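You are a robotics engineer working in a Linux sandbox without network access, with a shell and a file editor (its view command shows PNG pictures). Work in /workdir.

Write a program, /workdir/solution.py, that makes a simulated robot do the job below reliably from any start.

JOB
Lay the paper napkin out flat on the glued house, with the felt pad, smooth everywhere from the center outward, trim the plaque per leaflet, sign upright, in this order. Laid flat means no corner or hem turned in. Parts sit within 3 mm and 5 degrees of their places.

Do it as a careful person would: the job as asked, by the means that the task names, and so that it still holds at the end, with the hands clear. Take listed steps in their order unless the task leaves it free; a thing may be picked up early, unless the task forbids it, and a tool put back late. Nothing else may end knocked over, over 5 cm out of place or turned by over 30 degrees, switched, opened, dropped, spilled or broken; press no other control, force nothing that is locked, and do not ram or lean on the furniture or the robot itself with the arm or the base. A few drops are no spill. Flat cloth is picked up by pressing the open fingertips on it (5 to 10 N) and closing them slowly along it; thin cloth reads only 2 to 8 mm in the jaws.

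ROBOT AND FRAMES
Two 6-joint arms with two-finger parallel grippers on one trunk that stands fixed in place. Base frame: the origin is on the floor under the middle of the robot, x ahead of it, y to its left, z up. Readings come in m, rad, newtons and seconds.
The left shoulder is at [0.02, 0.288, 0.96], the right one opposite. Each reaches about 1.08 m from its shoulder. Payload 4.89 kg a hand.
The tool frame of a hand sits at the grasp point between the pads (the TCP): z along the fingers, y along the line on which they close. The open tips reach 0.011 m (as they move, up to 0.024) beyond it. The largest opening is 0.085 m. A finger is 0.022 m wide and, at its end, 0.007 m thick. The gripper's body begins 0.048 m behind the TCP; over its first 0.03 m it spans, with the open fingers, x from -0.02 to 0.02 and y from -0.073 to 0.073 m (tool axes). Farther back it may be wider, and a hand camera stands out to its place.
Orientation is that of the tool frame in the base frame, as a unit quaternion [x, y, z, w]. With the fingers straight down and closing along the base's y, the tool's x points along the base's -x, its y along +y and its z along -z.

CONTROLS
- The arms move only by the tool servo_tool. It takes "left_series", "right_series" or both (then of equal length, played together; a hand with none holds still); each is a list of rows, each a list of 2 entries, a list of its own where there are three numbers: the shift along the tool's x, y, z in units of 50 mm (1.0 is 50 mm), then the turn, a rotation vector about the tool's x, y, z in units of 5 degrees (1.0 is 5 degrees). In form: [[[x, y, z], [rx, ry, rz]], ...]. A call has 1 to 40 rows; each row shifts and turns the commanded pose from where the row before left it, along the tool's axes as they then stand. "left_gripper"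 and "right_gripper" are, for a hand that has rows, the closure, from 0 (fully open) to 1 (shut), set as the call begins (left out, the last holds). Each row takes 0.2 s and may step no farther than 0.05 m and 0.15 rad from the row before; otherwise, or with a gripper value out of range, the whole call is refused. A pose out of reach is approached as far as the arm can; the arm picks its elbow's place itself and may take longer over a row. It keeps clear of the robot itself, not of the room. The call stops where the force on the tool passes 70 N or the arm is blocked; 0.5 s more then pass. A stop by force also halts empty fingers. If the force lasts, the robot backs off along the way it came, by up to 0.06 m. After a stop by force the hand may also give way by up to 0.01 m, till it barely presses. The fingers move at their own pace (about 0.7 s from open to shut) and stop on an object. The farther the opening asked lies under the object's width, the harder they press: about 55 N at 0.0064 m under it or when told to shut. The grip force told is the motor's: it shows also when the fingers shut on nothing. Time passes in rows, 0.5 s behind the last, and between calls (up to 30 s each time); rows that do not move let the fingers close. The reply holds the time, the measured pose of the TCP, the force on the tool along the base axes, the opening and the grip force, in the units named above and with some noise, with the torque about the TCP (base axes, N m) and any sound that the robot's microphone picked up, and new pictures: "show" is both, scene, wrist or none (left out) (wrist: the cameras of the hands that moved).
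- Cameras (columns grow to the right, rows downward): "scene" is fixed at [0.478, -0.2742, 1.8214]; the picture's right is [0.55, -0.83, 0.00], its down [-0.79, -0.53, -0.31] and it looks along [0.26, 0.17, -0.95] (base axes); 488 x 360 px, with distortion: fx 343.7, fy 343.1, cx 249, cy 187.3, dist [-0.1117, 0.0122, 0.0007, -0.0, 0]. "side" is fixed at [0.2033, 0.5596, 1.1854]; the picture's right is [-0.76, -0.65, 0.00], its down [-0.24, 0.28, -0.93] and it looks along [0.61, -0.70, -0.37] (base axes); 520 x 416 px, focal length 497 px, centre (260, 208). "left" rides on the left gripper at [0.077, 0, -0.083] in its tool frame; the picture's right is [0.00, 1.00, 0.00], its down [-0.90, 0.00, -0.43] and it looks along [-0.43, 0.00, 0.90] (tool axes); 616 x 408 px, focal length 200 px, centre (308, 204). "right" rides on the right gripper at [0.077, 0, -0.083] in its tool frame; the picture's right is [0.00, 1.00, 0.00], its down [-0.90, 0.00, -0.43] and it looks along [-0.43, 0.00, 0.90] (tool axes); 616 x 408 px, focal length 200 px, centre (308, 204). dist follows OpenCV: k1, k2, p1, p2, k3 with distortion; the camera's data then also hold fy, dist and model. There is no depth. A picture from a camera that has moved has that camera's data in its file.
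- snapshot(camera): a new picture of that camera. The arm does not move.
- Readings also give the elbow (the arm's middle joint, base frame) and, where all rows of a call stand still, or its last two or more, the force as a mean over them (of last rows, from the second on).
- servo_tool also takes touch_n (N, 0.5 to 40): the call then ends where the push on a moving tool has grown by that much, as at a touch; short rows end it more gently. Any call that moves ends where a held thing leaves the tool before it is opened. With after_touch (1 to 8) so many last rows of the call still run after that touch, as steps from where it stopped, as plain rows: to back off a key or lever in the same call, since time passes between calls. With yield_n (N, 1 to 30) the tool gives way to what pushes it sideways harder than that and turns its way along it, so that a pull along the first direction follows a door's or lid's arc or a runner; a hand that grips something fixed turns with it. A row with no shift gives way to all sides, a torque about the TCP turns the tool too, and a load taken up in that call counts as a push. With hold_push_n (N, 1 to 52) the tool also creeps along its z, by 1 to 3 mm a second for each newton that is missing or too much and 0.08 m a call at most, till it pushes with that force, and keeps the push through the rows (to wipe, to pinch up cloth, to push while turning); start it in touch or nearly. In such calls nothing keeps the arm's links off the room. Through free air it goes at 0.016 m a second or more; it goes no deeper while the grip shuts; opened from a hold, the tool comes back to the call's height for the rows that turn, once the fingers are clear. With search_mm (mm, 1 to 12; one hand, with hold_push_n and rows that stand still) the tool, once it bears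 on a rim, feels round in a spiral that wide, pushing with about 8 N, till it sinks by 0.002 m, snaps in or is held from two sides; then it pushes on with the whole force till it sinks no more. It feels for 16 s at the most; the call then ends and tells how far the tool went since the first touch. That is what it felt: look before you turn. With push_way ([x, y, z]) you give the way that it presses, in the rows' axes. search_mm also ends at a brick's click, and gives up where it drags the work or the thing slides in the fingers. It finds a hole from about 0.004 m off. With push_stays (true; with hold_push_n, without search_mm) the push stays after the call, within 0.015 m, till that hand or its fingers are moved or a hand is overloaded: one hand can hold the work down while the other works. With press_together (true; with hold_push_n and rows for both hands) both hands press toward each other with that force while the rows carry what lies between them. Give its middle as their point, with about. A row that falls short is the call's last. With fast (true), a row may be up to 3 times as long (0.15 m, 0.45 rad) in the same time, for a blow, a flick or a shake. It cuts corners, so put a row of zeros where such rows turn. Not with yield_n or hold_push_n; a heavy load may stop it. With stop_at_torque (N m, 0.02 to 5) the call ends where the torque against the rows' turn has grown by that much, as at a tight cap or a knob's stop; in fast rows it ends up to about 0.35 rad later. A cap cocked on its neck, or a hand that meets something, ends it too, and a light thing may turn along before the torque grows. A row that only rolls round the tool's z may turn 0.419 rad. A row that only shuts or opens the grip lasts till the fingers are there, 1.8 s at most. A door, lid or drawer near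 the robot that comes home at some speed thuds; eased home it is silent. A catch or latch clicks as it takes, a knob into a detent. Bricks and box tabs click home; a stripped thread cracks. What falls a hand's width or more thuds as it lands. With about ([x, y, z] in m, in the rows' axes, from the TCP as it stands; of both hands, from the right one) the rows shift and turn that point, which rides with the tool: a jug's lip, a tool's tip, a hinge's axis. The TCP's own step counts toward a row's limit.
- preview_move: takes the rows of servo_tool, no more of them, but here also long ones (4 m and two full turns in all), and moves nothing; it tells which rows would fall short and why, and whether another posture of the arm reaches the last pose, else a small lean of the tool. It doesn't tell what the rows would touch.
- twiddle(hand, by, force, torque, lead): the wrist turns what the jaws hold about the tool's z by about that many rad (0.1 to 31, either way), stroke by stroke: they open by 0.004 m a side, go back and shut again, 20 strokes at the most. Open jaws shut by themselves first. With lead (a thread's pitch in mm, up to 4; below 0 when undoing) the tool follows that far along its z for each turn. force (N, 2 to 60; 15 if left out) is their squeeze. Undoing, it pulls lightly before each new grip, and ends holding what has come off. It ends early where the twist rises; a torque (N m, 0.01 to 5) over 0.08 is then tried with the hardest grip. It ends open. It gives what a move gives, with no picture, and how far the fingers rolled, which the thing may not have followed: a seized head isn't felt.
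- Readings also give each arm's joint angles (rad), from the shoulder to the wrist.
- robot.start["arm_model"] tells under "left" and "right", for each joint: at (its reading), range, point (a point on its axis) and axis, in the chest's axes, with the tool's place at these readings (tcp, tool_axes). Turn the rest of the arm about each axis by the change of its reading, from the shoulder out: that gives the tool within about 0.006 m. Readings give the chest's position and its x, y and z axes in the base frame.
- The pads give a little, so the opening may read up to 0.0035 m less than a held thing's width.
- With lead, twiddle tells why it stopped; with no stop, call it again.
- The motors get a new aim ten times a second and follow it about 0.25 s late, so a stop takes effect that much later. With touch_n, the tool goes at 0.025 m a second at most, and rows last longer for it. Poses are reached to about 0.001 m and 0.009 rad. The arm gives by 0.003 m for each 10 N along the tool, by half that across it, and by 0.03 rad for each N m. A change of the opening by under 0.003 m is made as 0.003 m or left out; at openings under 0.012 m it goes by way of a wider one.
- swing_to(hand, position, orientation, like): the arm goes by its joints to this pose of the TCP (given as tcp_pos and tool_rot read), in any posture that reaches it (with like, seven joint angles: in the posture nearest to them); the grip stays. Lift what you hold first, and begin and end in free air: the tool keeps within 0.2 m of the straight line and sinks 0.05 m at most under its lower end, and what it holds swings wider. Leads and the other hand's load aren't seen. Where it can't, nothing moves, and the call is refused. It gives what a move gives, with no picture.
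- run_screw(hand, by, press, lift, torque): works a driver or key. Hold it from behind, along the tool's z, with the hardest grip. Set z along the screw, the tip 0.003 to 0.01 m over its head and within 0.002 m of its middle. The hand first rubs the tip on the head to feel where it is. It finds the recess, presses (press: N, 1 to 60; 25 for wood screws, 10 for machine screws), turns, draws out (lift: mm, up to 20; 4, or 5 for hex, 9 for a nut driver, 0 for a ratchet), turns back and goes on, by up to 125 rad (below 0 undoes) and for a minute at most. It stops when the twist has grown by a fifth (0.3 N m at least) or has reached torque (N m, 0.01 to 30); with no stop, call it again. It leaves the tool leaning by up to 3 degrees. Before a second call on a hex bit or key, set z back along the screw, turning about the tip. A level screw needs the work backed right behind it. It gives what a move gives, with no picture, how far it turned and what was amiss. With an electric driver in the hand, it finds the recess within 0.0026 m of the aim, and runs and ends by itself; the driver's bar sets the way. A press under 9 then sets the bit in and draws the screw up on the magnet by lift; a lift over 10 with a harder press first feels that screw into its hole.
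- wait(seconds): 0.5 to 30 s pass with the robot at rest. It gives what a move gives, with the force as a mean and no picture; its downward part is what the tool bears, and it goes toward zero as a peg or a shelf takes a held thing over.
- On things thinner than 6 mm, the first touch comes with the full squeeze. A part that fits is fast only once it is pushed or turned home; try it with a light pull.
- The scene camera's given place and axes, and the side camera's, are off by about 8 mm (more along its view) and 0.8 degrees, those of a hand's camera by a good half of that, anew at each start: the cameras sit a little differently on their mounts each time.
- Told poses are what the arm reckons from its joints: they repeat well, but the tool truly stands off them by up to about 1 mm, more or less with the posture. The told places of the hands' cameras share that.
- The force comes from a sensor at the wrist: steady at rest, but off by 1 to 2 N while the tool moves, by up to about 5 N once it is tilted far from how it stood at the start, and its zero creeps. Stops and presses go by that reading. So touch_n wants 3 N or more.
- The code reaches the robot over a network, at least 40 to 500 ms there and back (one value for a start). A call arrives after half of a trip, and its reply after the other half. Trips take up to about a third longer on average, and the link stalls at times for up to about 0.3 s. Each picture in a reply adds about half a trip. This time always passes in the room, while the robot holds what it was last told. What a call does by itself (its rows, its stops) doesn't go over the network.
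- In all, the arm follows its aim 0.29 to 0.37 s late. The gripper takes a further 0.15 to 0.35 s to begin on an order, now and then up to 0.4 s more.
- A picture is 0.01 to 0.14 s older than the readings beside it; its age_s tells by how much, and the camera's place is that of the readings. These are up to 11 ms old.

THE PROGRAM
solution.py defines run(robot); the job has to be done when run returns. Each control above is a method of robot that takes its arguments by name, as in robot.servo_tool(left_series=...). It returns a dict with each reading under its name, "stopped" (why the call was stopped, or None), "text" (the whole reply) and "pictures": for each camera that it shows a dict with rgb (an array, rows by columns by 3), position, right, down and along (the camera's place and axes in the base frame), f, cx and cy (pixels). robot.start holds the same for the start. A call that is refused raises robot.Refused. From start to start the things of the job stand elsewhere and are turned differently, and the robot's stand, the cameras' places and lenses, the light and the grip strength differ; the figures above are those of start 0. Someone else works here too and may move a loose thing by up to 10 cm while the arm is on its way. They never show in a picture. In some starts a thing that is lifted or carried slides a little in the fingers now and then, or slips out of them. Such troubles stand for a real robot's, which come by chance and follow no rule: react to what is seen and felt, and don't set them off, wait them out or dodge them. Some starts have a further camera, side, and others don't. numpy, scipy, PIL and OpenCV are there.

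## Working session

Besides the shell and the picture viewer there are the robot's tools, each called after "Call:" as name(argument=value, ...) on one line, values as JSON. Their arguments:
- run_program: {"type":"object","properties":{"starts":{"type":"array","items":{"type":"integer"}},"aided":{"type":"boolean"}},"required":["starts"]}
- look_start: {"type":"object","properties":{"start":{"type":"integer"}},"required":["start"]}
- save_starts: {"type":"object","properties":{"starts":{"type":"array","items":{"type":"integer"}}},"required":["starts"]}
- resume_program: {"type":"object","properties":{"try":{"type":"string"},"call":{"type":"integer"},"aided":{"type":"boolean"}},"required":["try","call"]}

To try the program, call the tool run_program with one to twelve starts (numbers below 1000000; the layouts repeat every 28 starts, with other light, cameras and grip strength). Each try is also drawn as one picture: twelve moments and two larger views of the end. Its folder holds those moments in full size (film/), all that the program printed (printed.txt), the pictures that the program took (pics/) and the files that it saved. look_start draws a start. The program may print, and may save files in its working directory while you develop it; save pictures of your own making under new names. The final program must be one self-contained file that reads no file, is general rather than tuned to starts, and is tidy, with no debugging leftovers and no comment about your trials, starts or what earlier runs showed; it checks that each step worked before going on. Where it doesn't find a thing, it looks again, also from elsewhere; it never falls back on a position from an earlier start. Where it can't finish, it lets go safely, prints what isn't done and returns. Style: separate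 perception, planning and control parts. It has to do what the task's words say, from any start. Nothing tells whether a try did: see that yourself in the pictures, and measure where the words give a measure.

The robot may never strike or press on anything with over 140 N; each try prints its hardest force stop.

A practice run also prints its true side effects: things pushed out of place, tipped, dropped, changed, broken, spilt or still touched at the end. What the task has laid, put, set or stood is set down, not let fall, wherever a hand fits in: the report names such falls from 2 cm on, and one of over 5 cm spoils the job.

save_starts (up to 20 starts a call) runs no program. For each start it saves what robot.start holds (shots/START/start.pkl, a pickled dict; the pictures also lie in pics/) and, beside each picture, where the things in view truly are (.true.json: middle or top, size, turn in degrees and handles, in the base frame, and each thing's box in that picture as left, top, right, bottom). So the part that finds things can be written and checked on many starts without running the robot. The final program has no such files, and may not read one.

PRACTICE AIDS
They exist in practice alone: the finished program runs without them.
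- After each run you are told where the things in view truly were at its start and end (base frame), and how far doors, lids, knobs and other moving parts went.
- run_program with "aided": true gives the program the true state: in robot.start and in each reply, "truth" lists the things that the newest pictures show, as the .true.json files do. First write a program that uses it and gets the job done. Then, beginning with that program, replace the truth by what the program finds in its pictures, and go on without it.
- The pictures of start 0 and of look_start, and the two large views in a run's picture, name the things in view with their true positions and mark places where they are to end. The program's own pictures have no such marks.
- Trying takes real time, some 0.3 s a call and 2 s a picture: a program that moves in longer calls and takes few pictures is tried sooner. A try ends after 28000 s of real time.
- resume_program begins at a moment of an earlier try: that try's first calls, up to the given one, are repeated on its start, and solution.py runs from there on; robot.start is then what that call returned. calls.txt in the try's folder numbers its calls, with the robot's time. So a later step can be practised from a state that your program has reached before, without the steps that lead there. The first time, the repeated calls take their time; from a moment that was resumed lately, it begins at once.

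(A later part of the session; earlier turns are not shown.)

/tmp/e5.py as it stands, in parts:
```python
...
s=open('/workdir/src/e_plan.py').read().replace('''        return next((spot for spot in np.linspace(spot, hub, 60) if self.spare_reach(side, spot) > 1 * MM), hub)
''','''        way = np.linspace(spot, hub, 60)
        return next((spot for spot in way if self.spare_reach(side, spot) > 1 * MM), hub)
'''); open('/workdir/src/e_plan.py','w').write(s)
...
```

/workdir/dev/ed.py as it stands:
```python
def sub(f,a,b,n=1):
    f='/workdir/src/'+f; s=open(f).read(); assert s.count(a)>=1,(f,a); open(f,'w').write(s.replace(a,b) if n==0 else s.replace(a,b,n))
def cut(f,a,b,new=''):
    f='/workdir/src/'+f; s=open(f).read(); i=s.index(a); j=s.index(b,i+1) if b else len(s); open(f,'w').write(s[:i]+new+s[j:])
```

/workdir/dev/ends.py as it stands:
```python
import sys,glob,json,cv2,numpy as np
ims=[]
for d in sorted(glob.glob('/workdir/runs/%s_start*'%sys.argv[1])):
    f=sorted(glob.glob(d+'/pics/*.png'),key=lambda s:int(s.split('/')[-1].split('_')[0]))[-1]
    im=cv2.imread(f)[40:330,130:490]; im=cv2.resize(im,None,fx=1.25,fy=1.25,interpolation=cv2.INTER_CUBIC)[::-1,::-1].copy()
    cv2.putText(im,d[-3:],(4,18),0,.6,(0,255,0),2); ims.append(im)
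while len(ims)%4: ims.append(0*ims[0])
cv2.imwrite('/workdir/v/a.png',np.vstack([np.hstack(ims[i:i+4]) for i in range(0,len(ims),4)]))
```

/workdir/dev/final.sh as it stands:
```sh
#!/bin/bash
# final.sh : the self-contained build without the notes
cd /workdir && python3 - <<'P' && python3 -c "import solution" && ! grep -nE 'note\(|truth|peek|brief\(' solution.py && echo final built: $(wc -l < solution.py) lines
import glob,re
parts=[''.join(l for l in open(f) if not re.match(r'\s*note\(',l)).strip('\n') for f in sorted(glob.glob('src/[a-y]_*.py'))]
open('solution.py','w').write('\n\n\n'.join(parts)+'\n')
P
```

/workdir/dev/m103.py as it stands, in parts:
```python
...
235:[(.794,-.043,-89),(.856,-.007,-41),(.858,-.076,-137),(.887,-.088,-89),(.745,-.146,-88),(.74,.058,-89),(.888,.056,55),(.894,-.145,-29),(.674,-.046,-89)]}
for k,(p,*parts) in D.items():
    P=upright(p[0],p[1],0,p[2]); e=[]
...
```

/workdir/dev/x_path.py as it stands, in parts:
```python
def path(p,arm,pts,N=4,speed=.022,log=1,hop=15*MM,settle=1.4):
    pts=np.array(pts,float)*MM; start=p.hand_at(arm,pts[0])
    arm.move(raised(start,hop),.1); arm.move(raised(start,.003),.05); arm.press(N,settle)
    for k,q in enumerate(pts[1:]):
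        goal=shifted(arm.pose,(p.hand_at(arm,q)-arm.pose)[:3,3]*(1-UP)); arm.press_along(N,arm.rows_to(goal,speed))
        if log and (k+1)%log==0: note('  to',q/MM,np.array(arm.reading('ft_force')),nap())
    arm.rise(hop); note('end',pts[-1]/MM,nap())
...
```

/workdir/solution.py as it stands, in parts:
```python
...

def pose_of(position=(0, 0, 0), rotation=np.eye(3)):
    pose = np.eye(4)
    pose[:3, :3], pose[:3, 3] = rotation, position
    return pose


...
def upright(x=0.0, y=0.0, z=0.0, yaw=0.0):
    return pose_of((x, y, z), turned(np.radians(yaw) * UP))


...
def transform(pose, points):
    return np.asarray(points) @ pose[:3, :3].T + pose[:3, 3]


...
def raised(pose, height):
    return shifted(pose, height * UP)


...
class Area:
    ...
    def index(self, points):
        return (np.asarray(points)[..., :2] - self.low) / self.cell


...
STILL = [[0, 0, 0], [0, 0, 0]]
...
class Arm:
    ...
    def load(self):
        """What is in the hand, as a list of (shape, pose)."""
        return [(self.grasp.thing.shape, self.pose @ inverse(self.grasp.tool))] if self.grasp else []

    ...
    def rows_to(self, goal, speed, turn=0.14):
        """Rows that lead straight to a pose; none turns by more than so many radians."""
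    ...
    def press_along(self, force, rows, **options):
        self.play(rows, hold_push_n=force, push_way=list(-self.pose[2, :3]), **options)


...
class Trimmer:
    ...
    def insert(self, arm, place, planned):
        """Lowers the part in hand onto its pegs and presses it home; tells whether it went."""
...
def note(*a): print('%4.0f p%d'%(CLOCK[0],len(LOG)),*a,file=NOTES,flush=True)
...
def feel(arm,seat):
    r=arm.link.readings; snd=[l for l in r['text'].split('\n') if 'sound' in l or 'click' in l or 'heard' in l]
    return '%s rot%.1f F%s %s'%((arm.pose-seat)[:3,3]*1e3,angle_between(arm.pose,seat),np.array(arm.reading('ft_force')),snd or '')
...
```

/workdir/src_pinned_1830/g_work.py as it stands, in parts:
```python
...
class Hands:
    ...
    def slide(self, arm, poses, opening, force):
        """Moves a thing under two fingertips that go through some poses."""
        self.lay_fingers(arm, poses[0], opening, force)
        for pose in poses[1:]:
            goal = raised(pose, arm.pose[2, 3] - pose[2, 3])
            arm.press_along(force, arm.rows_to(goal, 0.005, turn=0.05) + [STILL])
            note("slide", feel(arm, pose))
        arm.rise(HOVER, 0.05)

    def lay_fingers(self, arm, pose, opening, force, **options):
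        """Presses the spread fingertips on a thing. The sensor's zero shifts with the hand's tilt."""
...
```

View /workdir/runs/111_start258/film.png

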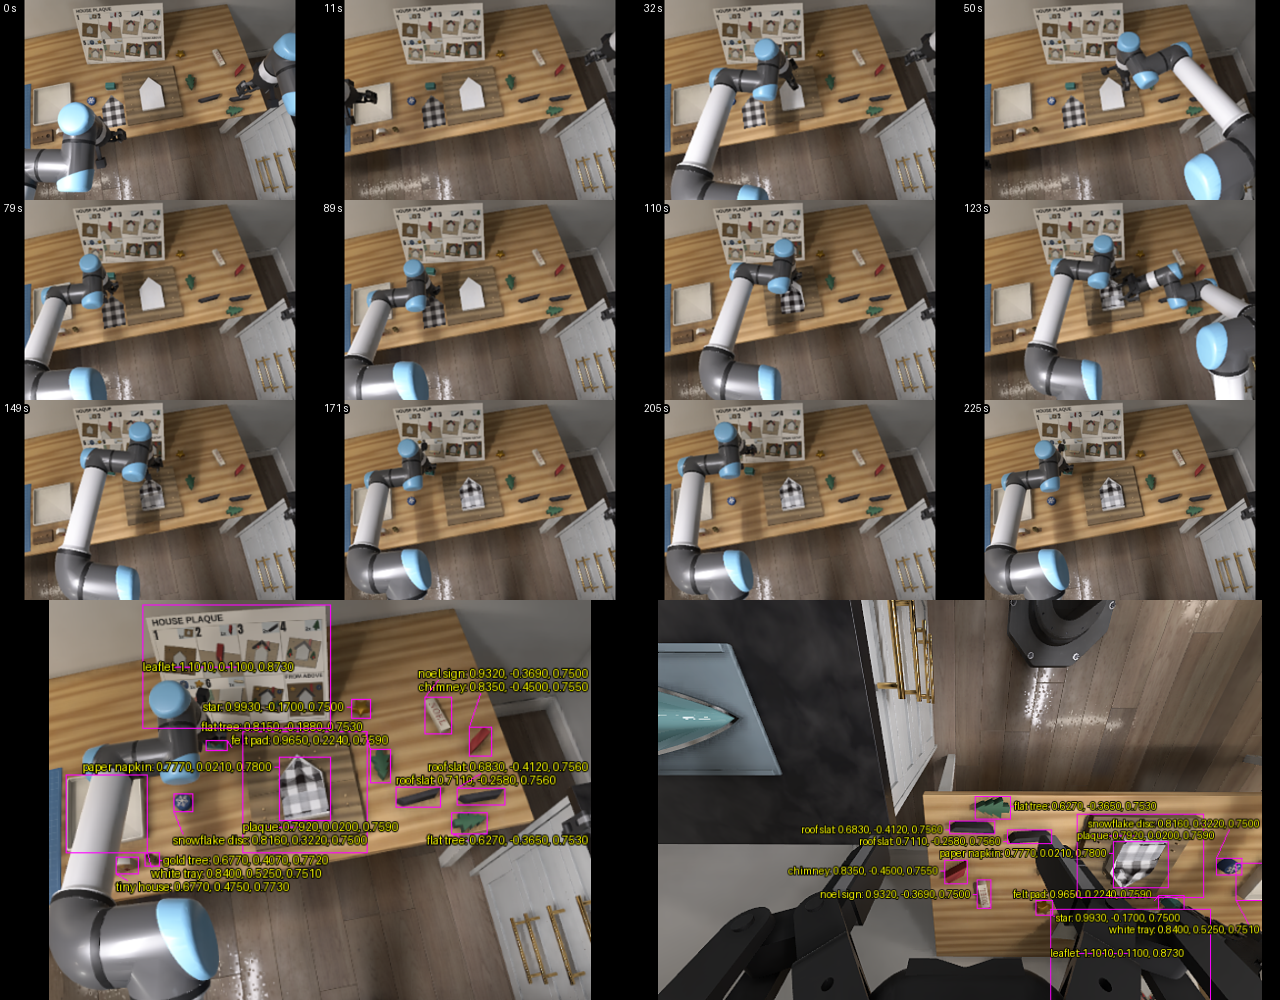

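```bash
cd /workdir; python3 - <<'E'
exec(open('dev/ed.py').read())
sub('g_work.py','''        """Moves a thing under two fingertips that go through some poses."""
        self.lay_fingers(arm, poses[0], opening, force)
        for pose in poses[1:]:
            goal = raised(pose, arm.pose[2, 3] - pose[2, 3])
            arm.press_along(force, arm.rows_to(goal, 0.005, turn=0.05) + [STILL])
            note("slide", feel(arm, pose))
''','''        """Moves a thing under two fingertips that go through some poses, or until they are stopped."""
        self.lay_fingers(arm, poses[0], opening, force)
        with suppress(Blocked):
            for pose in poses[1:]:
                goal = raised(pose, arm.pose[2, 3] - pose[2, 3])
                arm.press_along(force, arm.rows_to(goal, 0.005, turn=0.05) + [STILL])
                note("slide", feel(arm, pose))
''')
E
dev/final.sh; awk 'length>110' solution.py; cp solution.py final_0350.py; diff final_0135.py solution.py; grep -n "class Blocked\|class Slipped\|class Trouble" solution.py
```

```text
final built: 2550 lines
2150c2150
<         """Moves a thing under two fingertips that go through some poses."""
---
>         """Moves a thing under two fingertips that go through some poses, or until they are stopped."""
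2152,2154c2152,2155
<         for pose in poses[1:]:
<             goal = raised(pose, arm.pose[2, 3] - pose[2, 3])
<             arm.press_along(force, arm.rows_to(goal, 0.005, turn=0.05) + [STILL])
---
>         with suppress(Blocked):
>             for pose in poses[1:]:
>                 goal = raised(pose, arm.pose[2, 3] - pose[2, 3])
>                 arm.press_along(force, arm.rows_to(goal, 0.005, turn=0.05) + [STILL])
22:class Trouble(Exception):
26:class Slipped(Trouble):
30:class Blocked(Trouble):
```

Call:
run_program(starts=[260,261,262,263,264,265,266,267,280,281,282,283])

```text
start 260: the program ran to its end; ended at 1324 s after 740 calls; force stops 0; side effects: none; picture: runs/112_start260/film.png
truly, at the start (base frame, m): paper napkin middle [0.732, 0.222, 0.741], its own corners [[0.664, 0.276, 0.74], [0.664, 0.168, 0.74], [0.772, 0.168, 0.74], [0.773, 0.276, 0.741]], 100% lying open; glued house top [0.775, 0.0, 0.778], turned -90.0 degrees; felt pad middle [0.786, 0.362, 0.759], turned -101.0 degrees; plaque middle [0.787, 0.0, 0.759], turned -90.0 degrees; roof slat middle [0.937, -0.246, 0.756], turned 132.0 degrees; roof slat middle [0.867, -0.412, 0.756], turned -168.0 degrees; chimney middle [0.724, -0.301, 0.755], turned -180.0 degrees; flat tree middle [0.774, -0.197, 0.753], turned 175.0 degrees; flat tree middle [0.785, -0.304, 0.753], turned -1.0 degrees; star middle [0.647, -0.288, 0.75], turned -20.0 degrees; snowflake disc middle [0.907, 0.202, 0.75], turned -117.0 degrees; noel sign middle [0.679, -0.18, 0.75], turned -20.0 degrees; gold tree middle [0.677, 0.407, 0.772], turned 180.0 degrees; tiny house middle [0.677, 0.475, 0.773], turned -84.0 degrees; favor base middle [0.675, 0.58, 0.753], turned -90.0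 degrees
truly, at the end (base frame, m): paper napkin middle [0.771, 0.002, 0.779], its own corners [[0.704, 0.056, 0.779], [0.706, -0.052, 0.779], [0.808, -0.046, 0.78], [0.809, 0.047, 0.782]], 100% lying open; glued house top [0.775, 0.001, 0.778], turned -90.0 degrees; felt pad middle [0.786, 0.361, 0.759], turned -100.0 degrees; plaque middle [0.787, 0.001, 0.759], turned -90.0 degrees; roof slat middle [0.849, 0.037, 0.774], turned -42.0 degrees; roof slat middle [0.85, -0.033, 0.774], turned -138.0 degrees; chimney middle [0.88, -0.045, 0.773], turned -88.0 degrees; flat tree middle [0.736, 0.103, 0.771], turned -90.0 degrees; flat tree middle [0.737, -0.101, 0.771], turned -89.0 degrees; star middle [0.885, 0.099, 0.768], turned -17.0 degrees; snowflake disc middle [0.886, -0.102, 0.768], turned 91.0 degrees; noel sign middle [0.667, 0.0, 0.768], turned -90.0 degrees; tiny house middle [0.677, 0.475, 0.773], turned -84.0 degrees; gold tree middle [0.677, 0.407, 0.772], turned 180.0 degrees
the roof slat slipped from the right hand; trying again
the tree slipped from the right hand; trying again
The napkin is laid and smoothed, and the plaque is trimmed.

start 261: the program ran to its end; ended at 1400 s after 692 calls; force stops 0; side effects: none; picture: runs/112_start261/film.png
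truly, at the start (base frame, m): paper napkin middle [0.732, 0.222, 0.741], its own corners [[0.664, 0.276, 0.74], [0.664, 0.168, 0.74], [0.772, 0.168, 0.74], [0.773, 0.276, 0.741]], 100% lying open; glued house top [0.854, 0.011, 0.778], turned 176.0 degrees; felt pad middle [0.762, 0.322, 0.759], turned 109.0 degrees; plaque middle [0.853, -0.001, 0.759], turned 176.0 degrees; roof slat middle [0.668, -0.212, 0.756], turned -166.0 degrees; roof slat middle [0.69, -0.305, 0.756], turned 141.0 degrees; chimney middle [0.884, -0.436, 0.755], turned 113.0 degrees; flat tree middle [0.789, -0.226, 0.753], turned -167.0 degrees; flat tree middle [0.957, -0.32, 0.753], turned -169.0 degrees; star middle [0.931, -0.231, 0.75], turned -90.0 degrees; snowflake disc middle [0.672, 0.329, 0.75], turned -127.0 degrees; noel sign middle [0.665, 0.027, 0.75], turned -73.0 degrees; gold tree middle [0.677, 0.407, 0.772], turned 180.0 degrees; tiny house middle [0.677, 0.475, 0.773], turned -84.0 degrees; white tray middle [0.84, 0.525, 0.751], turned -90.0 degrees; favor base middle [0.675, 0.58, 0.753], turned -90.0 degrees
truly, at the end (base frame, m): paper napkin middle [0.841, 0.025, 0.779], its own corners [[0.9, 0.088, 0.781], [0.792, 0.095, 0.778], [0.793, -0.009, 0.785], [0.884, -0.016, 0.784]], 100% lying open; glued house top [0.843, 0.02, 0.778], turned 176.0 degrees; felt pad middle [0.763, 0.323, 0.759], turned 108.0 degrees; plaque middle [0.842, 0.008, 0.759], turned 176.0 degrees; roof slat middle [0.803, -0.051, 0.774], turned 128.0 degrees; roof slat middle [0.872, -0.057, 0.774], turned -136.0 degrees; chimney middle [0.788, -0.081, 0.773], turned 175.0 degrees; flat tree middle [0.744, 0.066, 0.771], turned 176.0 degrees; flat tree middle [0.947, 0.051, 0.771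], turned 176.0 degrees; star middle [0.932, -0.099, 0.768], turned -113.0 degrees; snowflake disc middle [0.731, -0.082, 0.768], turned 176.0 degrees; noel sign middle [0.851, 0.128, 0.768], turned 175.0 degrees; tiny house middle [0.677, 0.475, 0.773], turned -84.0 degrees; gold tree middle [0.677, 0.407, 0.772], turned 180.0 degrees; favor base middle [0.675, 0.58, 0.753], turned -90.0 degrees
the chimney slipped from the right hand; trying again
the tree slipped from the left hand; trying again
The napkin is laid and smoothed, and the plaque is trimmed.

start 262: the program ran to its end; ended at 1126 s after 650 calls; force stops 0; side effects: none; picture: runs/112_start262/film.png
truly, at the start (base frame, m): paper napkin middle [0.732, 0.222, 0.741], its own corners [[0.664, 0.276, 0.74], [0.664, 0.168, 0.74], [0.772, 0.168, 0.74], [0.772, 0.276, 0.741]], 100% lying open; glued house top [0.841, -0.007, 0.778], turned 86.0 degrees; felt pad middle [0.863, 0.244, 0.759], turned -116.0 degrees; plaque middle [0.829, -0.006, 0.759], turned 86.0 degrees; roof slat middle [0.767, -0.258, 0.756], turned 70.0 degrees; roof slat middle [0.684, -0.462, 0.756], turned -169.0 degrees; chimney middle [0.74, -0.381, 0.755], turned -91.0 degrees; flat tree middle [0.876, -0.279, 0.753], turned -75.0 degrees; flat tree middle [0.859, -0.436, 0.753], turned -122.0 degrees; star middle [0.656, -0.361, 0.75], turned 80.0 degrees; snowflake disc middle [0.636, 0.296, 0.75], turned 93.0 degrees; noel sign middle [0.687, -0.254, 0.75], turned -94.0 degrees; gold tree middle [0.677, 0.407, 0.772], turned -180.0 degrees; tiny house middle [0.677, 0.475, 0.773], turned -84.0 degrees
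truly, at the end (base frame, m): paper napkin middle [0.828, -0.006, 0.779], its own corners [[0.891, -0.064, 0.782], [0.894, 0.043, 0.787], [0.797, 0.031, 0.787], [0.787, -0.046, 0.779]], 94% lying open; glued house top [0.824, -0.003, 0.778], turned 86.0 degrees; felt pad middle [0.864, 0.244, 0.759], turned -117.0 degrees; plaque middle [0.812, -0.002, 0.759], turned 86.0 degrees; roof slat middle [0.752, 0.037, 0.774], turned 38.0 degrees; roof slat middle [0.747, -0.032, 0.774], turned 135.0 degrees; chimney middle [0.723, 0.051, 0.773], turned 85.0 degrees; flat tree middle [0.87, 0.096, 0.771], turned 86.0 degrees; flat tree middle [0.856, -0.108, 0.771], turned 86.0 degrees; star middle [0.705, -0.09, 0.768], turned 86.0 degrees; snowflake disc middle [0.722, 0.109, 0.768], turned 26.0 degrees; noel sign middle [0.931, -0.011, 0.768], turned 86.0 degrees; tiny house middle [0.677, 0.475, 0.773], turned -84.0 degrees; gold tree middle [0.677, 0.407, 0.772], turned -180.0 degrees; favor base middle [0.675, 0.58, 0.753], turned -90.0 degrees
The napkin is laid and smoothed, and the plaque is trimmed.

start 263: the program ran to its end; ended at 1144 s after 659 calls; force stops 0; side effects: none; picture: runs/112_start263/film.png
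truly, at the start (base frame, m): paper napkin middle [0.732, 0.172, 0.741], its own corners [[0.664, 0.226, 0.74], [0.664, 0.118, 0.74], [0.772, 0.118, 0.74], [0.773, 0.226, 0.741]], 100% lying open; glued house top [0.781, -0.044, 0.778], turned -89.0 degrees; felt pad middle [0.904, 0.295, 0.759], turned -116.0 degrees; plaque middle [0.793, -0.044, 0.759], turned -89.0 degrees; roof slat middle [0.642, -0.283, 0.756], turned -102.0 degrees; roof slat middle [0.899, -0.447, 0.756], turned 148.0 degrees; chimney middle [0.679, -0.514, 0.755], turned -179.0 degrees; flat tree middle [0.772, -0.264, 0.753], turned -176.0 degrees; flat tree middle [0.88, -0.253, 0.753], turned -179.0 degrees; star middle [0.645, -0.425, 0.75], turned -101.0 degrees; snowflake disc middle [0.664, 0.284, 0.75], turned -62.0 degrees; noel sign middle [0.71, -0.354, 0.75], turned 95.0 degrees
truly, at the end (base frame, m): paper napkin middle [0.777, -0.044, 0.779], its own corners [[0.707, 0.006, 0.786], [0.714, -0.1, 0.778], [0.817, -0.092, 0.778], [0.81, -0.001, 0.785]], 99% lying open; glued house top [0.782, -0.045, 0.778], turned -89.0 degrees; felt pad middle [0.906, 0.294, 0.759], turned -117.0 degrees; plaque middle [0.794, -0.044, 0.759], turned -89.0 degrees; roof slat middle [0.856, -0.009, 0.774], turned -42.0 degrees; roof slat middle [0.857, -0.078, 0.774], turned -136.0 degrees; chimney middle [0.887, -0.09, 0.773], turned -89.0 degrees; flat tree middle [0.745, -0.148, 0.771], turned -89.0 degrees; flat tree middle [0.741, 0.056, 0.771], turned -89.0 degrees; star middle [0.888, 0.054, 0.768], turned 55.0 degrees; snowflake disc middle [0.894, -0.147, 0.768], turned -29.0 degrees; noel sign middle [0.674, -0.047, 0.768], turned -90.0 degrees; tiny house middle [0.677,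 0.425, 0.773], turned -84.0 degrees; favor base middle [0.675, 0.53, 0.753], turned -90.0 degrees; gold tree middle [0.677, 0.357, 0.772], turned 180.0 degrees
the felt pad slipped from the left hand; trying again
the snowflake disc slipped from the right hand; trying again
The napkin is laid and smoothed, and the plaque is trimmed.

start 264: the program ran to its end; ended at 1184 s after 678 calls; force stops 0; side effects: none; picture: runs/112_start264/film.png
truly, at the start (base frame, m): paper napkin middle [0.732, 0.222, 0.741], its own corners [[0.664, 0.276, 0.74], [0.664, 0.168, 0.74], [0.772, 0.168, 0.74], [0.773, 0.276, 0.741]], 100% lying open; glued house top [0.784, 0.006, 0.778], turned -94.0 degrees; felt pad middle [0.86, 0.344, 0.759], turned -152.0 degrees; plaque middle [0.796, 0.005, 0.759], turned -94.0 degrees; roof slat middle [0.81, -0.454, 0.756], turned 177.0 degrees; roof slat middle [0.698, -0.431, 0.756], turned 95.0 degrees; chimney middle [0.915, -0.203, 0.755], turned -41.0 degrees; flat tree middle [0.936, -0.328, 0.753], turned -157.0 degrees; flat tree middle [0.789, -0.246, 0.753], turned -139.0 degrees; star middle [0.613, -0.229, 0.75], turned 132.0 degrees; snowflake disc middle [0.738, 0.309, 0.75], turned 162.0 degrees; noel sign middle [0.705, -0.218, 0.75], turned 101.0 degrees; gold tree middle [0.677, 0.407, 0.772], turned 180.0 degrees; tiny house middle [0.677, 0.475, 0.773], turned -84.0 degrees
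truly, at the end (base frame, m): paper napkin middle [0.781, 0.005, 0.779], its own corners [[0.716, 0.062, 0.78], [0.714, -0.045, 0.779], [0.816, -0.041, 0.78], [0.82, 0.046, 0.782]], 97% lying open; glued house top [0.784, 0.007, 0.778], turned -94.0 degrees; felt pad middle [0.861, 0.344, 0.759], turned -153.0 degrees; plaque middle [0.796, 0.006, 0.759], turned -94.0 degrees; roof slat middle [0.856, -0.033, 0.774], turned -142.0 degrees; roof slat middle [0.861, 0.036, 0.774], turned -47.0 degrees; chimney middle [0.885, -0.047, 0.773], turned -94.0 degrees; flat tree middle [0.753, 0.112, 0.771], turned -94.0 degrees; flat tree middle [0.738, -0.092, 0.771], turned -94.0 degrees; star middle [0.902, 0.091, 0.768], turned -166.0 degrees; snowflake disc middle [0.886, -0.105, 0.768], turned -94.0 degrees; noel sign middle [0.677, 0.014, 0.768], turned -94.0 degrees; tiny house middle [0.677, 0.475, 0.773], turned -84.0 degrees; gold tree middle [0.677, 0.407, 0.772], turned 180.0 degrees; favor base middle [0.675, 0.58, 0.753], turned -90.0 degrees; iron heat dial middle [0.42, -0.865, 0.994], turned to 0.0 degrees (shut 0.0, open 270.0)
truly, parts that move: iron heat dial turns from 0 (shut) to 270 (open) degrees: 0 at the start, 0 to 0 on the way, 0 at the end
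the sign slipped from the right hand; trying again
The napkin is laid and smoothed, and the plaque is trimmed.

start 265: the program ran to its end; ended at 1145 s after 648 calls; force stops 0; side effects: none; picture: runs/112_start265/film.png
truly, at the start (base frame, m): paper napkin middle [0.732, 0.222, 0.741], its own corners [[0.664, 0.276, 0.74], [0.664, 0.168, 0.74], [0.772, 0.168, 0.74], [0.773, 0.276, 0.741]], 100% lying open; glued house top [0.77, 0.013, 0.778], turned -86.0 degrees; felt pad middle [0.667, 0.341, 0.759], turned -82.0 degrees; plaque middle [0.782, 0.014, 0.759], turned -86.0 degrees; roof slat middle [0.64, -0.252, 0.756], turned -80.0 degrees; roof slat middle [0.925, -0.352, 0.756], turned 154.0 degrees; chimney middle [0.799, -0.353, 0.755], turned 78.0 degrees; flat tree middle [0.794, -0.225, 0.753], turned -169.0 degrees; flat tree middle [0.677, -0.484, 0.753], turned -99.0 degrees; star middle [0.909, -0.27, 0.75], turned -108.0 degrees; snowflake disc middle [0.623, 0.239, 0.75], turned 60.0 degrees; noel sign middle [0.708, -0.252, 0.75], turned -97.0 degrees; gold tree middle [0.677, 0.407, 0.772], turned 180.0 degrees; tiny house middle [0.677, 0.475, 0.773], turned -84.0 degrees
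truly, at the end (base frame, m): paper napkin middle [0.764, 0.013, 0.779], its own corners [[0.692, 0.06, 0.778], [0.704, -0.047, 0.78], [0.806, -0.034, 0.782], [0.795, 0.057, 0.785]], 100% lying open; glued house top [0.769, 0.014, 0.778], turned -86.0 degrees; felt pad middle [0.665, 0.339, 0.759], turned -82.0 degrees; plaque middle [0.781, 0.014, 0.759], turned -86.0 degrees; roof slat middle [0.841, 0.052, 0.774], turned -38.0 degrees; roof slat middle [0.845, -0.017, 0.774], turned -134.0 degrees; chimney middle [0.876, -0.027, 0.773], turned -88.0 degrees; flat tree middle [0.724, 0.113, 0.771], turned -85.0 degrees; flat tree middle [0.737, -0.09, 0.771], turned -86.0 degrees; star middle [0.87, 0.117, 0.768], turned 58.0 degrees; snowflake disc middle [0.886, -0.083, 0.768], turned 93.0 degrees; noel sign middle [0.661, 0.006, 0.768], turned -85.0 degrees; tiny house middle [0.677, 0.475, 0.773], turned -84.0 degrees; gold tree middle [0.677, 0.407, 0.772], turned 180.0 degrees; favor base middle [0.675, 0.58, 0.753], turned -90.0 degrees
The napkin is laid and smoothed, and the plaque is trimmed.

start 266: the program ran to its end; ended at 1489 s after 705 calls; force stops 0; side effects: none; picture: runs/112_start266/film.png
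truly, at the start (base frame, m): paper napkin middle [0.782, 0.172, 0.741], its own corners [[0.714, 0.226, 0.74], [0.714, 0.118, 0.74], [0.822, 0.118, 0.74], [0.822, 0.226, 0.741]], 100% lying open; glued house top [0.83, -0.031, 0.778], turned -88.0 degrees; felt pad middle [0.894, 0.315, 0.759], turned 139.0 degrees; plaque middle [0.842, -0.03, 0.759], turned -88.0 degrees; roof slat middle [0.688, -0.268, 0.756], turned -79.0 degrees; roof slat middle [0.82, -0.45, 0.756], turned -75.0 degrees; chimney middle [0.939, -0.277, 0.755], turned 137.0 degrees; flat tree middle [0.81, -0.29, 0.753], turned 170.0 degrees; flat tree middle [0.97, -0.483, 0.753], turned 124.0 degrees; star middle [0.931, -0.37, 0.75], turned -28.0 degrees; snowflake disc middle [0.786, 0.314, 0.75], turned 162.0 degrees; noel sign middle [0.743, -0.253, 0.75], turned 86.0 degrees; gold tree middle [0.727, 0.357, 0.772], turned -180.0 degrees; tiny house middle [0.727, 0.425, 0.773], turned -84.0 degrees
truly, at the end (base frame, m): paper napkin middle [0.809, -0.032, 0.779], its own corners [[0.737, 0.016, 0.783], [0.749, -0.091, 0.778], [0.852, -0.078, 0.78], [0.84, 0.013, 0.788]], 97% lying open; glued house top [0.811, -0.031, 0.778], turned -87.0 degrees; felt pad middle [0.894, 0.316, 0.759], turned 139.0 degrees; plaque middle [0.822, -0.03, 0.759], turned -87.0 degrees; roof slat middle [0.887, -0.062, 0.774], turned -135.0 degrees; roof slat middle [0.883, 0.008, 0.774], turned -39.0 degrees; chimney middle [0.918, -0.072, 0.773], turned -87.0 degrees; flat tree middle [0.777, -0.135, 0.771], turned -87.0 degrees; flat tree middle [0.765, 0.069, 0.771], turned -86.0 degrees; star middle [0.913, 0.069, 0.768], turned 129.0 degrees; snowflake disc middle [0.926, -0.129, 0.768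], turned 93.0 degrees; noel sign middle [0.703, -0.037, 0.768], turned -86.0 degrees; tiny house middle [0.727, 0.425, 0.773], turned -84.0 degrees; favor base middle [0.725, 0.53, 0.753], turned -90.0 degrees; gold tree middle [0.727, 0.357, 0.772], turned -180.0 degrees
the chimney slipped from the right hand; trying again
the tree slipped from the right hand; trying again
The napkin is laid and smoothed, and the plaque is trimmed.

start 267: the program ran to its end; ended at 1202 s after 644 calls; force stops 0; side effects: none; picture: runs/112_start267/film.png
truly, at the start (base frame, m): paper napkin middle [0.782, 0.172, 0.741], its own corners [[0.714, 0.226, 0.74], [0.714, 0.118, 0.74], [0.822, 0.118, 0.74], [0.822, 0.226, 0.741]], 100% lying open; glued house top [0.844, -0.04, 0.778], turned -90.0 degrees; felt pad middle [0.951, 0.248, 0.759], turned -100.0 degrees; plaque middle [0.856, -0.04, 0.759], turned -90.0 degrees; roof slat middle [0.921, -0.245, 0.756], turned 162.0 degrees; roof slat middle [0.691, -0.346, 0.756], turned -89.0 degrees; chimney middle [0.872, -0.495, 0.755], turned 178.0 degrees; flat tree middle [0.754, -0.36, 0.753], turned -1.0 degrees; flat tree middle [0.9, -0.327, 0.753], turned 83.0 degrees; star middle [0.799, -0.24, 0.75], turned -163.0 degrees; snowflake disc middle [0.743, 0.271, 0.75], turned -21.0 degrees; noel sign middle [0.766, -0.538, 0.75], turned -13.0 degrees; gold tree middle [0.727, 0.357, 0.772], turned -180.0 degrees
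truly, at the end (base frame, m): paper napkin middle [0.807, -0.025, 0.779], its own corners [[0.739, 0.027, 0.783], [0.743, -0.08, 0.783], [0.847, -0.072, 0.78], [0.842, 0.019, 0.787]], 97% lying open; glued house top [0.811, -0.025, 0.778], turned -89.0 degrees; felt pad middle [0.952, 0.247, 0.759], turned -100.0 degrees; plaque middle [0.823, -0.025, 0.759], turned -89.0 degrees; roof slat middle [0.885, -0.059, 0.774], turned -137.0 degrees; roof slat middle [0.885, 0.011, 0.774], turned -41.0 degrees; chimney middle [0.916, -0.071, 0.773], turned -89.0 degrees; flat tree middle [0.773, -0.127, 0.771], turned -89.0 degrees; flat tree middle [0.77, 0.076, 0.771], turned -89.0 degrees; star middle [0.917, 0.073, 0.768], turned 54.0 degrees; snowflake disc middle [0.922, -0.128, 0.768], turned -30.0 degrees; noel sign middle [0.703, -0.026, 0.768], turned -89.0 degrees; tiny house middle [0.727, 0.425, 0.773], turned -84.0 degrees; favor base middle [0.725, 0.53, 0.753], turned -90.0 degrees; gold tree middle [0.727, 0.357, 0.772], turned -180.0 degrees
the tree slipped from the right hand; trying again
The napkin is laid and smoothed, and the plaque is trimmed.

start 280: the program ran to its end; ended at 1174 s after 625 calls; force stops 0; side effects: none; picture: runs/112_start280/film.png
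truly, at the start (base frame, m): paper napkin middle [0.732, 0.122, 0.741], its own corners [[0.664, 0.176, 0.74], [0.664, 0.068, 0.74], [0.772, 0.068, 0.74], [0.772, 0.176, 0.741]], 100% lying open; glued house top [0.809, -0.078, 0.778], turned -92.0 degrees; felt pad middle [0.817, 0.26, 0.759], turned 142.0 degrees; plaque middle [0.821, -0.078, 0.759], turned -92.0 degrees; roof slat middle [0.624, -0.313, 0.756], turned -74.0 degrees; roof slat middle [0.675, -0.582, 0.756], turned -158.0 degrees; chimney middle [0.959, -0.334, 0.755], turned -16.0 degrees; flat tree middle [0.78, -0.322, 0.753], turned -85.0 degrees; flat tree middle [0.745, -0.435, 0.753], turned 5.0 degrees; star middle [0.889, -0.495, 0.75], turned -143.0 degrees; snowflake disc middle [0.628, 0.052, 0.75], turned 174.0 degrees; noel sign middle [0.696, -0.305, 0.75], turned 103.0 degrees; gold tree middle [0.677, 0.307, 0.772], turned -180.0 degrees; tiny house middle [0.677, 0.375, 0.773], turned -84.0 degrees
truly, at the end (base frame, m): paper napkin middle [0.776, -0.08, 0.779], its own corners [[0.709, -0.027, 0.782], [0.711, -0.129, 0.787], [0.813, -0.127, 0.778], [0.813, -0.037, 0.783]], 97% lying open; glued house top [0.778, -0.078, 0.778], turned -93.0 degrees; felt pad middle [0.818, 0.261, 0.759], turned 142.0 degrees; plaque middle [0.79, -0.078, 0.759], turned -93.0 degrees; roof slat middle [0.851, -0.115, 0.774], turned -141.0 degrees; roof slat middle [0.854, -0.047, 0.774], turned -45.0 degrees; chimney middle [0.881, -0.129, 0.773], turned -93.0 degrees; flat tree middle [0.735, -0.178, 0.771], turned -93.0 degrees; flat tree middle [0.744, 0.026, 0.771], turned -92.0 degrees; star middle [0.89, 0.011, 0.768], turned 123.0 degrees; snowflake disc middle [0.883, -0.186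, 0.768], turned -152.0 degrees; noel sign middle [0.67, -0.073, 0.768], turned -93.0 degrees; favor base middle [0.675, 0.48, 0.753], turned -90.0 degrees; tiny house middle [0.677, 0.375, 0.773], turned -84.0 degrees; gold tree middle [0.677, 0.307, 0.772], turned -180.0 degrees
The napkin is laid and smoothed, and the plaque is trimmed.

start 281: the program ran to its end; ended at 1138 s after 611 calls; force stops 0; side effects: none; picture: runs/112_start281/film.png
truly, at the start (base frame, m): paper napkin middle [0.732, 0.222, 0.741], its own corners [[0.664, 0.276, 0.74], [0.664, 0.168, 0.74], [0.772, 0.168, 0.74], [0.773, 0.276, 0.741]], 100% lying open; glued house top [0.793, -0.001, 0.778], turned -95.0 degrees; felt pad middle [0.857, 0.266, 0.759], turned -132.0 degrees; plaque middle [0.805, -0.002, 0.759], turned -95.0 degrees; roof slat middle [0.87, -0.259, 0.756], turned 80.0 degrees; roof slat middle [0.719, -0.481, 0.756], turned 167.0 degrees; chimney middle [0.642, -0.357, 0.755], turned -8.0 degrees; flat tree middle [0.774, -0.243, 0.753], turned -72.0 degrees; flat tree middle [0.731, -0.349, 0.753], turned 28.0 degrees; star middle [0.673, -0.212, 0.75], turned -96.0 degrees; snowflake disc middle [0.72, 0.314, 0.75], turned -100.0 degrees; noel sign middle [0.952, -0.396, 0.75], turned 171.0 degrees; gold tree middle [0.677, 0.407, 0.772], turned 180.0 degrees
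truly, at the end (base frame, m): paper napkin middle [0.791, 0.0, 0.779], its own corners [[0.728, 0.059, 0.783], [0.721, -0.048, 0.784], [0.825, -0.054, 0.778], [0.831, 0.04, 0.781]], 99% lying open; glued house top [0.793, -0.001, 0.778], turned -95.0 degrees; felt pad middle [0.857, 0.265, 0.759], turned -132.0 degrees; plaque middle [0.805, -0.002, 0.759], turned -95.0 degrees; roof slat middle [0.87, 0.028, 0.774], turned -47.0 degrees; roof slat middle [0.864, -0.042, 0.774], turned -143.0 degrees; chimney middle [0.893, -0.056, 0.773], turned -95.0 degrees; flat tree middle [0.745, -0.099, 0.771], turned -96.0 degrees; flat tree middle [0.763, 0.104, 0.771], turned -95.0 degrees; star middle [0.913, 0.084, 0.768], turned -95.0 degrees; snowflake disc middle [0.894, -0.114, 0.768], turned -95.0 degrees; noel sign middle [0.686, 0.008, 0.768], turned -95.0 degrees; tiny house middle [0.677, 0.475, 0.773], turned -84.0 degrees; gold tree middle [0.677, 0.407, 0.772], turned 180.0 degrees; favor base middle [0.675, 0.58, 0.753], turned -90.0 degrees
The napkin is laid and smoothed, and the plaque is trimmed.

start 282: the program ran to its end; ended at 1345 s after 728 calls; force stops 0; side effects: none; picture: runs/112_start282/film.png
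truly, at the start (base frame, m): paper napkin middle [0.732, 0.222, 0.741], its own corners [[0.664, 0.276, 0.74], [0.664, 0.168, 0.74], [0.772, 0.168, 0.74], [0.773, 0.276, 0.741]], 100% lying open; glued house top [0.861, 0.005, 0.778], turned 2.0 degrees; felt pad middle [0.896, 0.276, 0.759], turned 34.0 degrees; plaque middle [0.861, 0.017, 0.759], turned 2.0 degrees; roof slat middle [0.678, -0.089, 0.756], turned -69.0 degrees; roof slat middle [0.813, -0.239, 0.756], turned -81.0 degrees; chimney middle [0.802, -0.346, 0.755], turned 107.0 degrees; flat tree middle [0.714, -0.217, 0.753], turned 177.0 degrees; flat tree middle [0.994, -0.257, 0.753], turned -16.0 degrees; star middle [0.859, -0.422, 0.75], turned -19.0 degrees; snowflake disc middle [0.621, 0.188, 0.75], turned -41.0 degrees; noel sign middle [0.691, -0.433, 0.75], turned 131.0 degrees; gold tree middle [0.677, 0.407, 0.772], turned 180.0 degrees; tiny house middle [0.677, 0.475, 0.773], turned -84.0 degrees
truly, at the end (base frame, m): paper napkin middle [0.837, 0.008, 0.779], its own corners [[0.787, -0.06, 0.782], [0.894, -0.054, 0.778], [0.877, 0.048, 0.785], [0.79, 0.044, 0.785]], 97% lying open; glued house top [0.838, 0.012, 0.778], turned 1.0 degrees; felt pad middle [0.896, 0.276, 0.759], turned 32.0 degrees; plaque middle [0.837, 0.024, 0.759], turned 1.0 degrees; roof slat middle [0.871, 0.087, 0.774], turned -47.0 degrees; roof slat middle [0.802, 0.085, 0.774], turned 49.0 degrees; chimney middle [0.882, 0.117, 0.773], turned 1.0 degrees; flat tree middle [0.94, -0.025, 0.771], turned 2.0 degrees; flat tree middle [0.736, -0.03, 0.771], turned 1.0 degrees; star middle [0.74, 0.122, 0.768], turned 1.0 degrees; snowflake disc middle [0.939, 0.124, 0.768], turned -178.0 degrees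; noel sign middle [0.84, -0.096, 0.768], turned 1.0 degrees; tiny house middle [0.677, 0.475, 0.773], turned -84.0 degrees; gold tree middle [0.677, 0.407, 0.772], turned 180.0 degrees; favor base middle [0.675, 0.58, 0.753], turned -90.0 degrees
the felt pad slipped from the left hand; trying again
the chimney slipped from the right hand; trying again
The napkin is laid and smoothed, and the plaque is trimmed.

start 283: the program ran to its end; ended at 1296 s after 756 calls; force stops 0; side effects: none; picture: runs/112_start283/film.png
truly, at the start (base frame, m): paper napkin middle [0.732, 0.222, 0.741], its own corners [[0.664, 0.276, 0.74], [0.664, 0.168, 0.74], [0.772, 0.168, 0.74], [0.773, 0.276, 0.741]], 100% lying open; glued house top [0.765, 0.014, 0.778], turned -89.0 degrees; felt pad middle [0.902, 0.368, 0.759], turned 14.0 degrees; plaque middle [0.777, 0.014, 0.759], turned -89.0 degrees; roof slat middle [0.832, -0.328, 0.756], turned 160.0 degrees; roof slat middle [0.716, -0.399, 0.756], turned -58.0 degrees; chimney middle [0.67, -0.194, 0.755], turned 4.0 degrees; flat tree middle [0.771, -0.221, 0.753], turned -179.0 degrees; flat tree middle [0.929, -0.195, 0.753], turned -35.0 degrees; star middle [0.84, -0.427, 0.75], turned 75.0 degrees; snowflake disc middle [0.64, 0.355, 0.75], turned 94.0 degrees; noel sign middle [0.682, -0.489, 0.75], turned 178.0 degrees; gold tree middle [0.677, 0.407, 0.772], turned 180.0 degrees
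truly, at the end (base frame, m): paper napkin middle [0.76, 0.015, 0.78], its own corners [[0.691, 0.066, 0.784], [0.695, -0.038, 0.785], [0.795, -0.033, 0.788], [0.796, 0.059, 0.788]], 97% lying open; glued house top [0.765, 0.016, 0.778], turned -89.0 degrees; felt pad middle [0.902, 0.368, 0.759], turned 15.0 degrees; plaque middle [0.777, 0.016, 0.759], turned -89.0 degrees; roof slat middle [0.84, -0.018, 0.774], turned -136.0 degrees; roof slat middle [0.838, 0.052, 0.774], turned -40.0 degrees; chimney middle [0.871, -0.029, 0.773], turned -87.0 degrees; flat tree middle [0.724, 0.117, 0.771], turned -89.0 degrees; flat tree middle [0.728, -0.087, 0.771], turned -89.0 degrees; star middle [0.873, 0.115, 0.768], turned -17.0 degrees; snowflake disc middle [0.877, -0.085, 0.768], turned 152.0 degrees; noel sign middle [0.657, 0.013, 0.768], turned -89.0 degrees; tiny house middle [0.677, 0.475, 0.773], turned -84.0 degrees; gold tree middle [0.677, 0.407, 0.772], turned 180.0 degrees; favor base middle [0.675, 0.58, 0.753], turned -90.0 degrees
truly, parts that move: iron heat dial turns from 0 (shut) to 270 (open) degrees: 0 at the start, 0 to 0 on the way, 0 at the end
the roof slat slipped from the right hand; trying again
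The napkin is laid and smoothed, and the plaque is trimmed.
```

```bash
cd /workdir; python3 dev/ends.py 112
```

```text
(no output)
```

```bash
cd /workdir; cmp solution.py final_0350.py && echo "solution.py is the tested build"; grep -nE 'open\(|pickle|truth|note\(|imwrite|import ' solution.py
python3 - <<'E'
src=open('dev/m103.py').read(); head,tail=src[:src.index('D={')],src[src.index('for k,(p'):]
D='''D={260:[(.787,.001,-90),(.849,.037,-42),(.85,-.033,-138),(.88,-.045,-88),(.736,.103,-90),(.737,-.101,-89),(.885,.099,-17),(.886,-.102,91),(.667,0,-90)],
261:[(.842,.008,176),(.803,-.051,128),(.872,-.057,-136),(.788,-.081,175),(.744,.066,176),(.947,.051,176),(.932,-.099,-113),(.731,-.082,176),(.851,.128,175)],
262:[(.812,-.002,86),(.752,.037,38),(.747,-.032,135),(.723,.051,85),(.87,.096,86),(.856,-.108,86),(.705,-.09,86),(.722,.109,26),(.931,-.011,86)],
263:[(.794,-.044,-89),(.856,-.009,-42),(.857,-.078,-136),(.887,-.09,-89),(.745,-.148,-89),(.741,.056,-89),(.888,.054,55),(.894,-.147,-29),(.674,-.047,-90)],
264:[(.796,.006,-94),(.856,-.033,-142),(.861,.036,-47),(.885,-.047,-94),(.753,.112,-94),(.738,-.092,-94),(.902,.091,-166),(.886,-.105,-94),(.677,.014,-94)],
265:[(.781,.014,-86),(.841,.052,-38),(.845,-.017,-134),(.876,-.027,-88),(.724,.113,-85),(.737,-.09,-86),(.87,.117,58),(.886,-.083,93),(.661,.006,-85)],
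266:[(.822,-.03,-87),(.887,-.062,-135),(.883,.008,-39),(.918,-.072,-87),(.777,-.135,-87),(.765,.069,-86),(.913,.069,129),(.926,-.129,93),(.703,-.037,-86)],
267:[(.823,-.025,-89),(.885,-.059,-137),(.885,.011,-41),(.916,-.071,-89),(.773,-.127,-89),(.77,.076,-89),(.917,.073,54),(.922,-.128,-30),(.703,-.026,-89)],
280:[(.79,-.078,-93),(.851,-.115,-141),(.854,-.047,-45),(.881,-.129,-93),(.735,-.178,-93),(.744,.026,-92),(.89,.011,123),(.883,-.186,-152),(.67,-.073,-93)],
281:[(.805,-.002,-95),(.87,.028,-47),(.864,-.042,-143),(.893,-.056,-95),(.745,-.099,-96),(.763,.104,-95),(.913,.084,-95),(.894,-.114,-95),(.686,.008,-95)],
282:[(.837,.024,1),(.871,.087,-47),(.802,.085,49),(.882,.117,1),(.94,-.025,2),(.736,-.03,1),(.74,.122,1),(.939,.124,-178),(.84,-.096,1)],
283:[(.777,.016,-89),(.84,-.018,-136),(.838,.052,-40),(.871,-.029,-87),(.724,.117,-89),(.728,-.087,-89),(.873,.115,-17),(.877,-.085,152),(.657,.013,-89)]}
'''
exec(head+D+tail)
E
python3 - <<'E'
import glob,cv2,json,numpy as np,sys
sys.path.insert(0,'/workdir')
from solution import *
PL={260:(.787,.001,-90),261:(.842,.008,176),262:(.812,-.002,86),263:(.794,-.044,-89),264:(.796,.006,-94),265:(.781,.014,-86),266:(.822,-.03,-87),267:(.823,-.025,-89),280:(.79,-.078,-93),281:(.805,-.002,-95),282:(.837,.024,1),283:(.777,.016,-89)}
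ims=[]
for k,(x,y,a) in PL.items():
    f=sorted(glob.glob('/workdir/runs/112_start%d/pics/*.png'%k),key=lambda s:int(s.split('/')[-1].split('_')[0]))[-1]; j=json.load(open(f[:-4]+'.json'))
    u,v=np.meshgrid(np.linspace(-.14,.14,420),np.linspace(.15,-.15,450))
    W=transform(upright(x,y,.778,a),np.stack([u,v,0*u],-1).reshape(-1,3))-j['position']; z=W@j['along']
    m=[(j[c]+j['f']*(W@j[d])/z).reshape(u.shape).astype(np.float32) for c,d in (('cx','right'),('cy','down'))]
    im=cv2.remap(cv2.imread(f),*m,cv2.INTER_CUBIC); cv2.putText(im,str(k),(4,20),0,.7,(0,255,0),2); ims.append(im)
cv2.imwrite('/workdir/v/b.png',np.vstack([np.hstack(ims[i:i+4]) for i in range(0,12,4)]))
E
```

```text
solution.py is the tested build
7:import itertools
8:from contextlib import contextmanager, suppress
9:from dataclasses import dataclass, field, replace
10:from functools import cached_property, lru_cache, partial
12:import cv2
13:import numpy as np
14:from scipy import ndimage
15:from scipy.spatial import cKDTree
16:from scipy.spatial.transform import Rotation
260 worst 1.4 mm 2 deg
261 worst 1.7 mm 1 deg
262 worst 0.9 mm 1 deg
263 worst 1.1 mm 1 deg
264 worst 1.1 mm 1 deg
265 worst 1.3 mm 2 deg
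266 worst 1.1 mm 1 deg
267 worst 1.2 mm 1 deg
280 worst 1.5 mm 1 deg
281 worst 1.2 mm 1 deg
282 worst 1.3 mm 1 deg
283 worst 1.3 mm 2 deg
```

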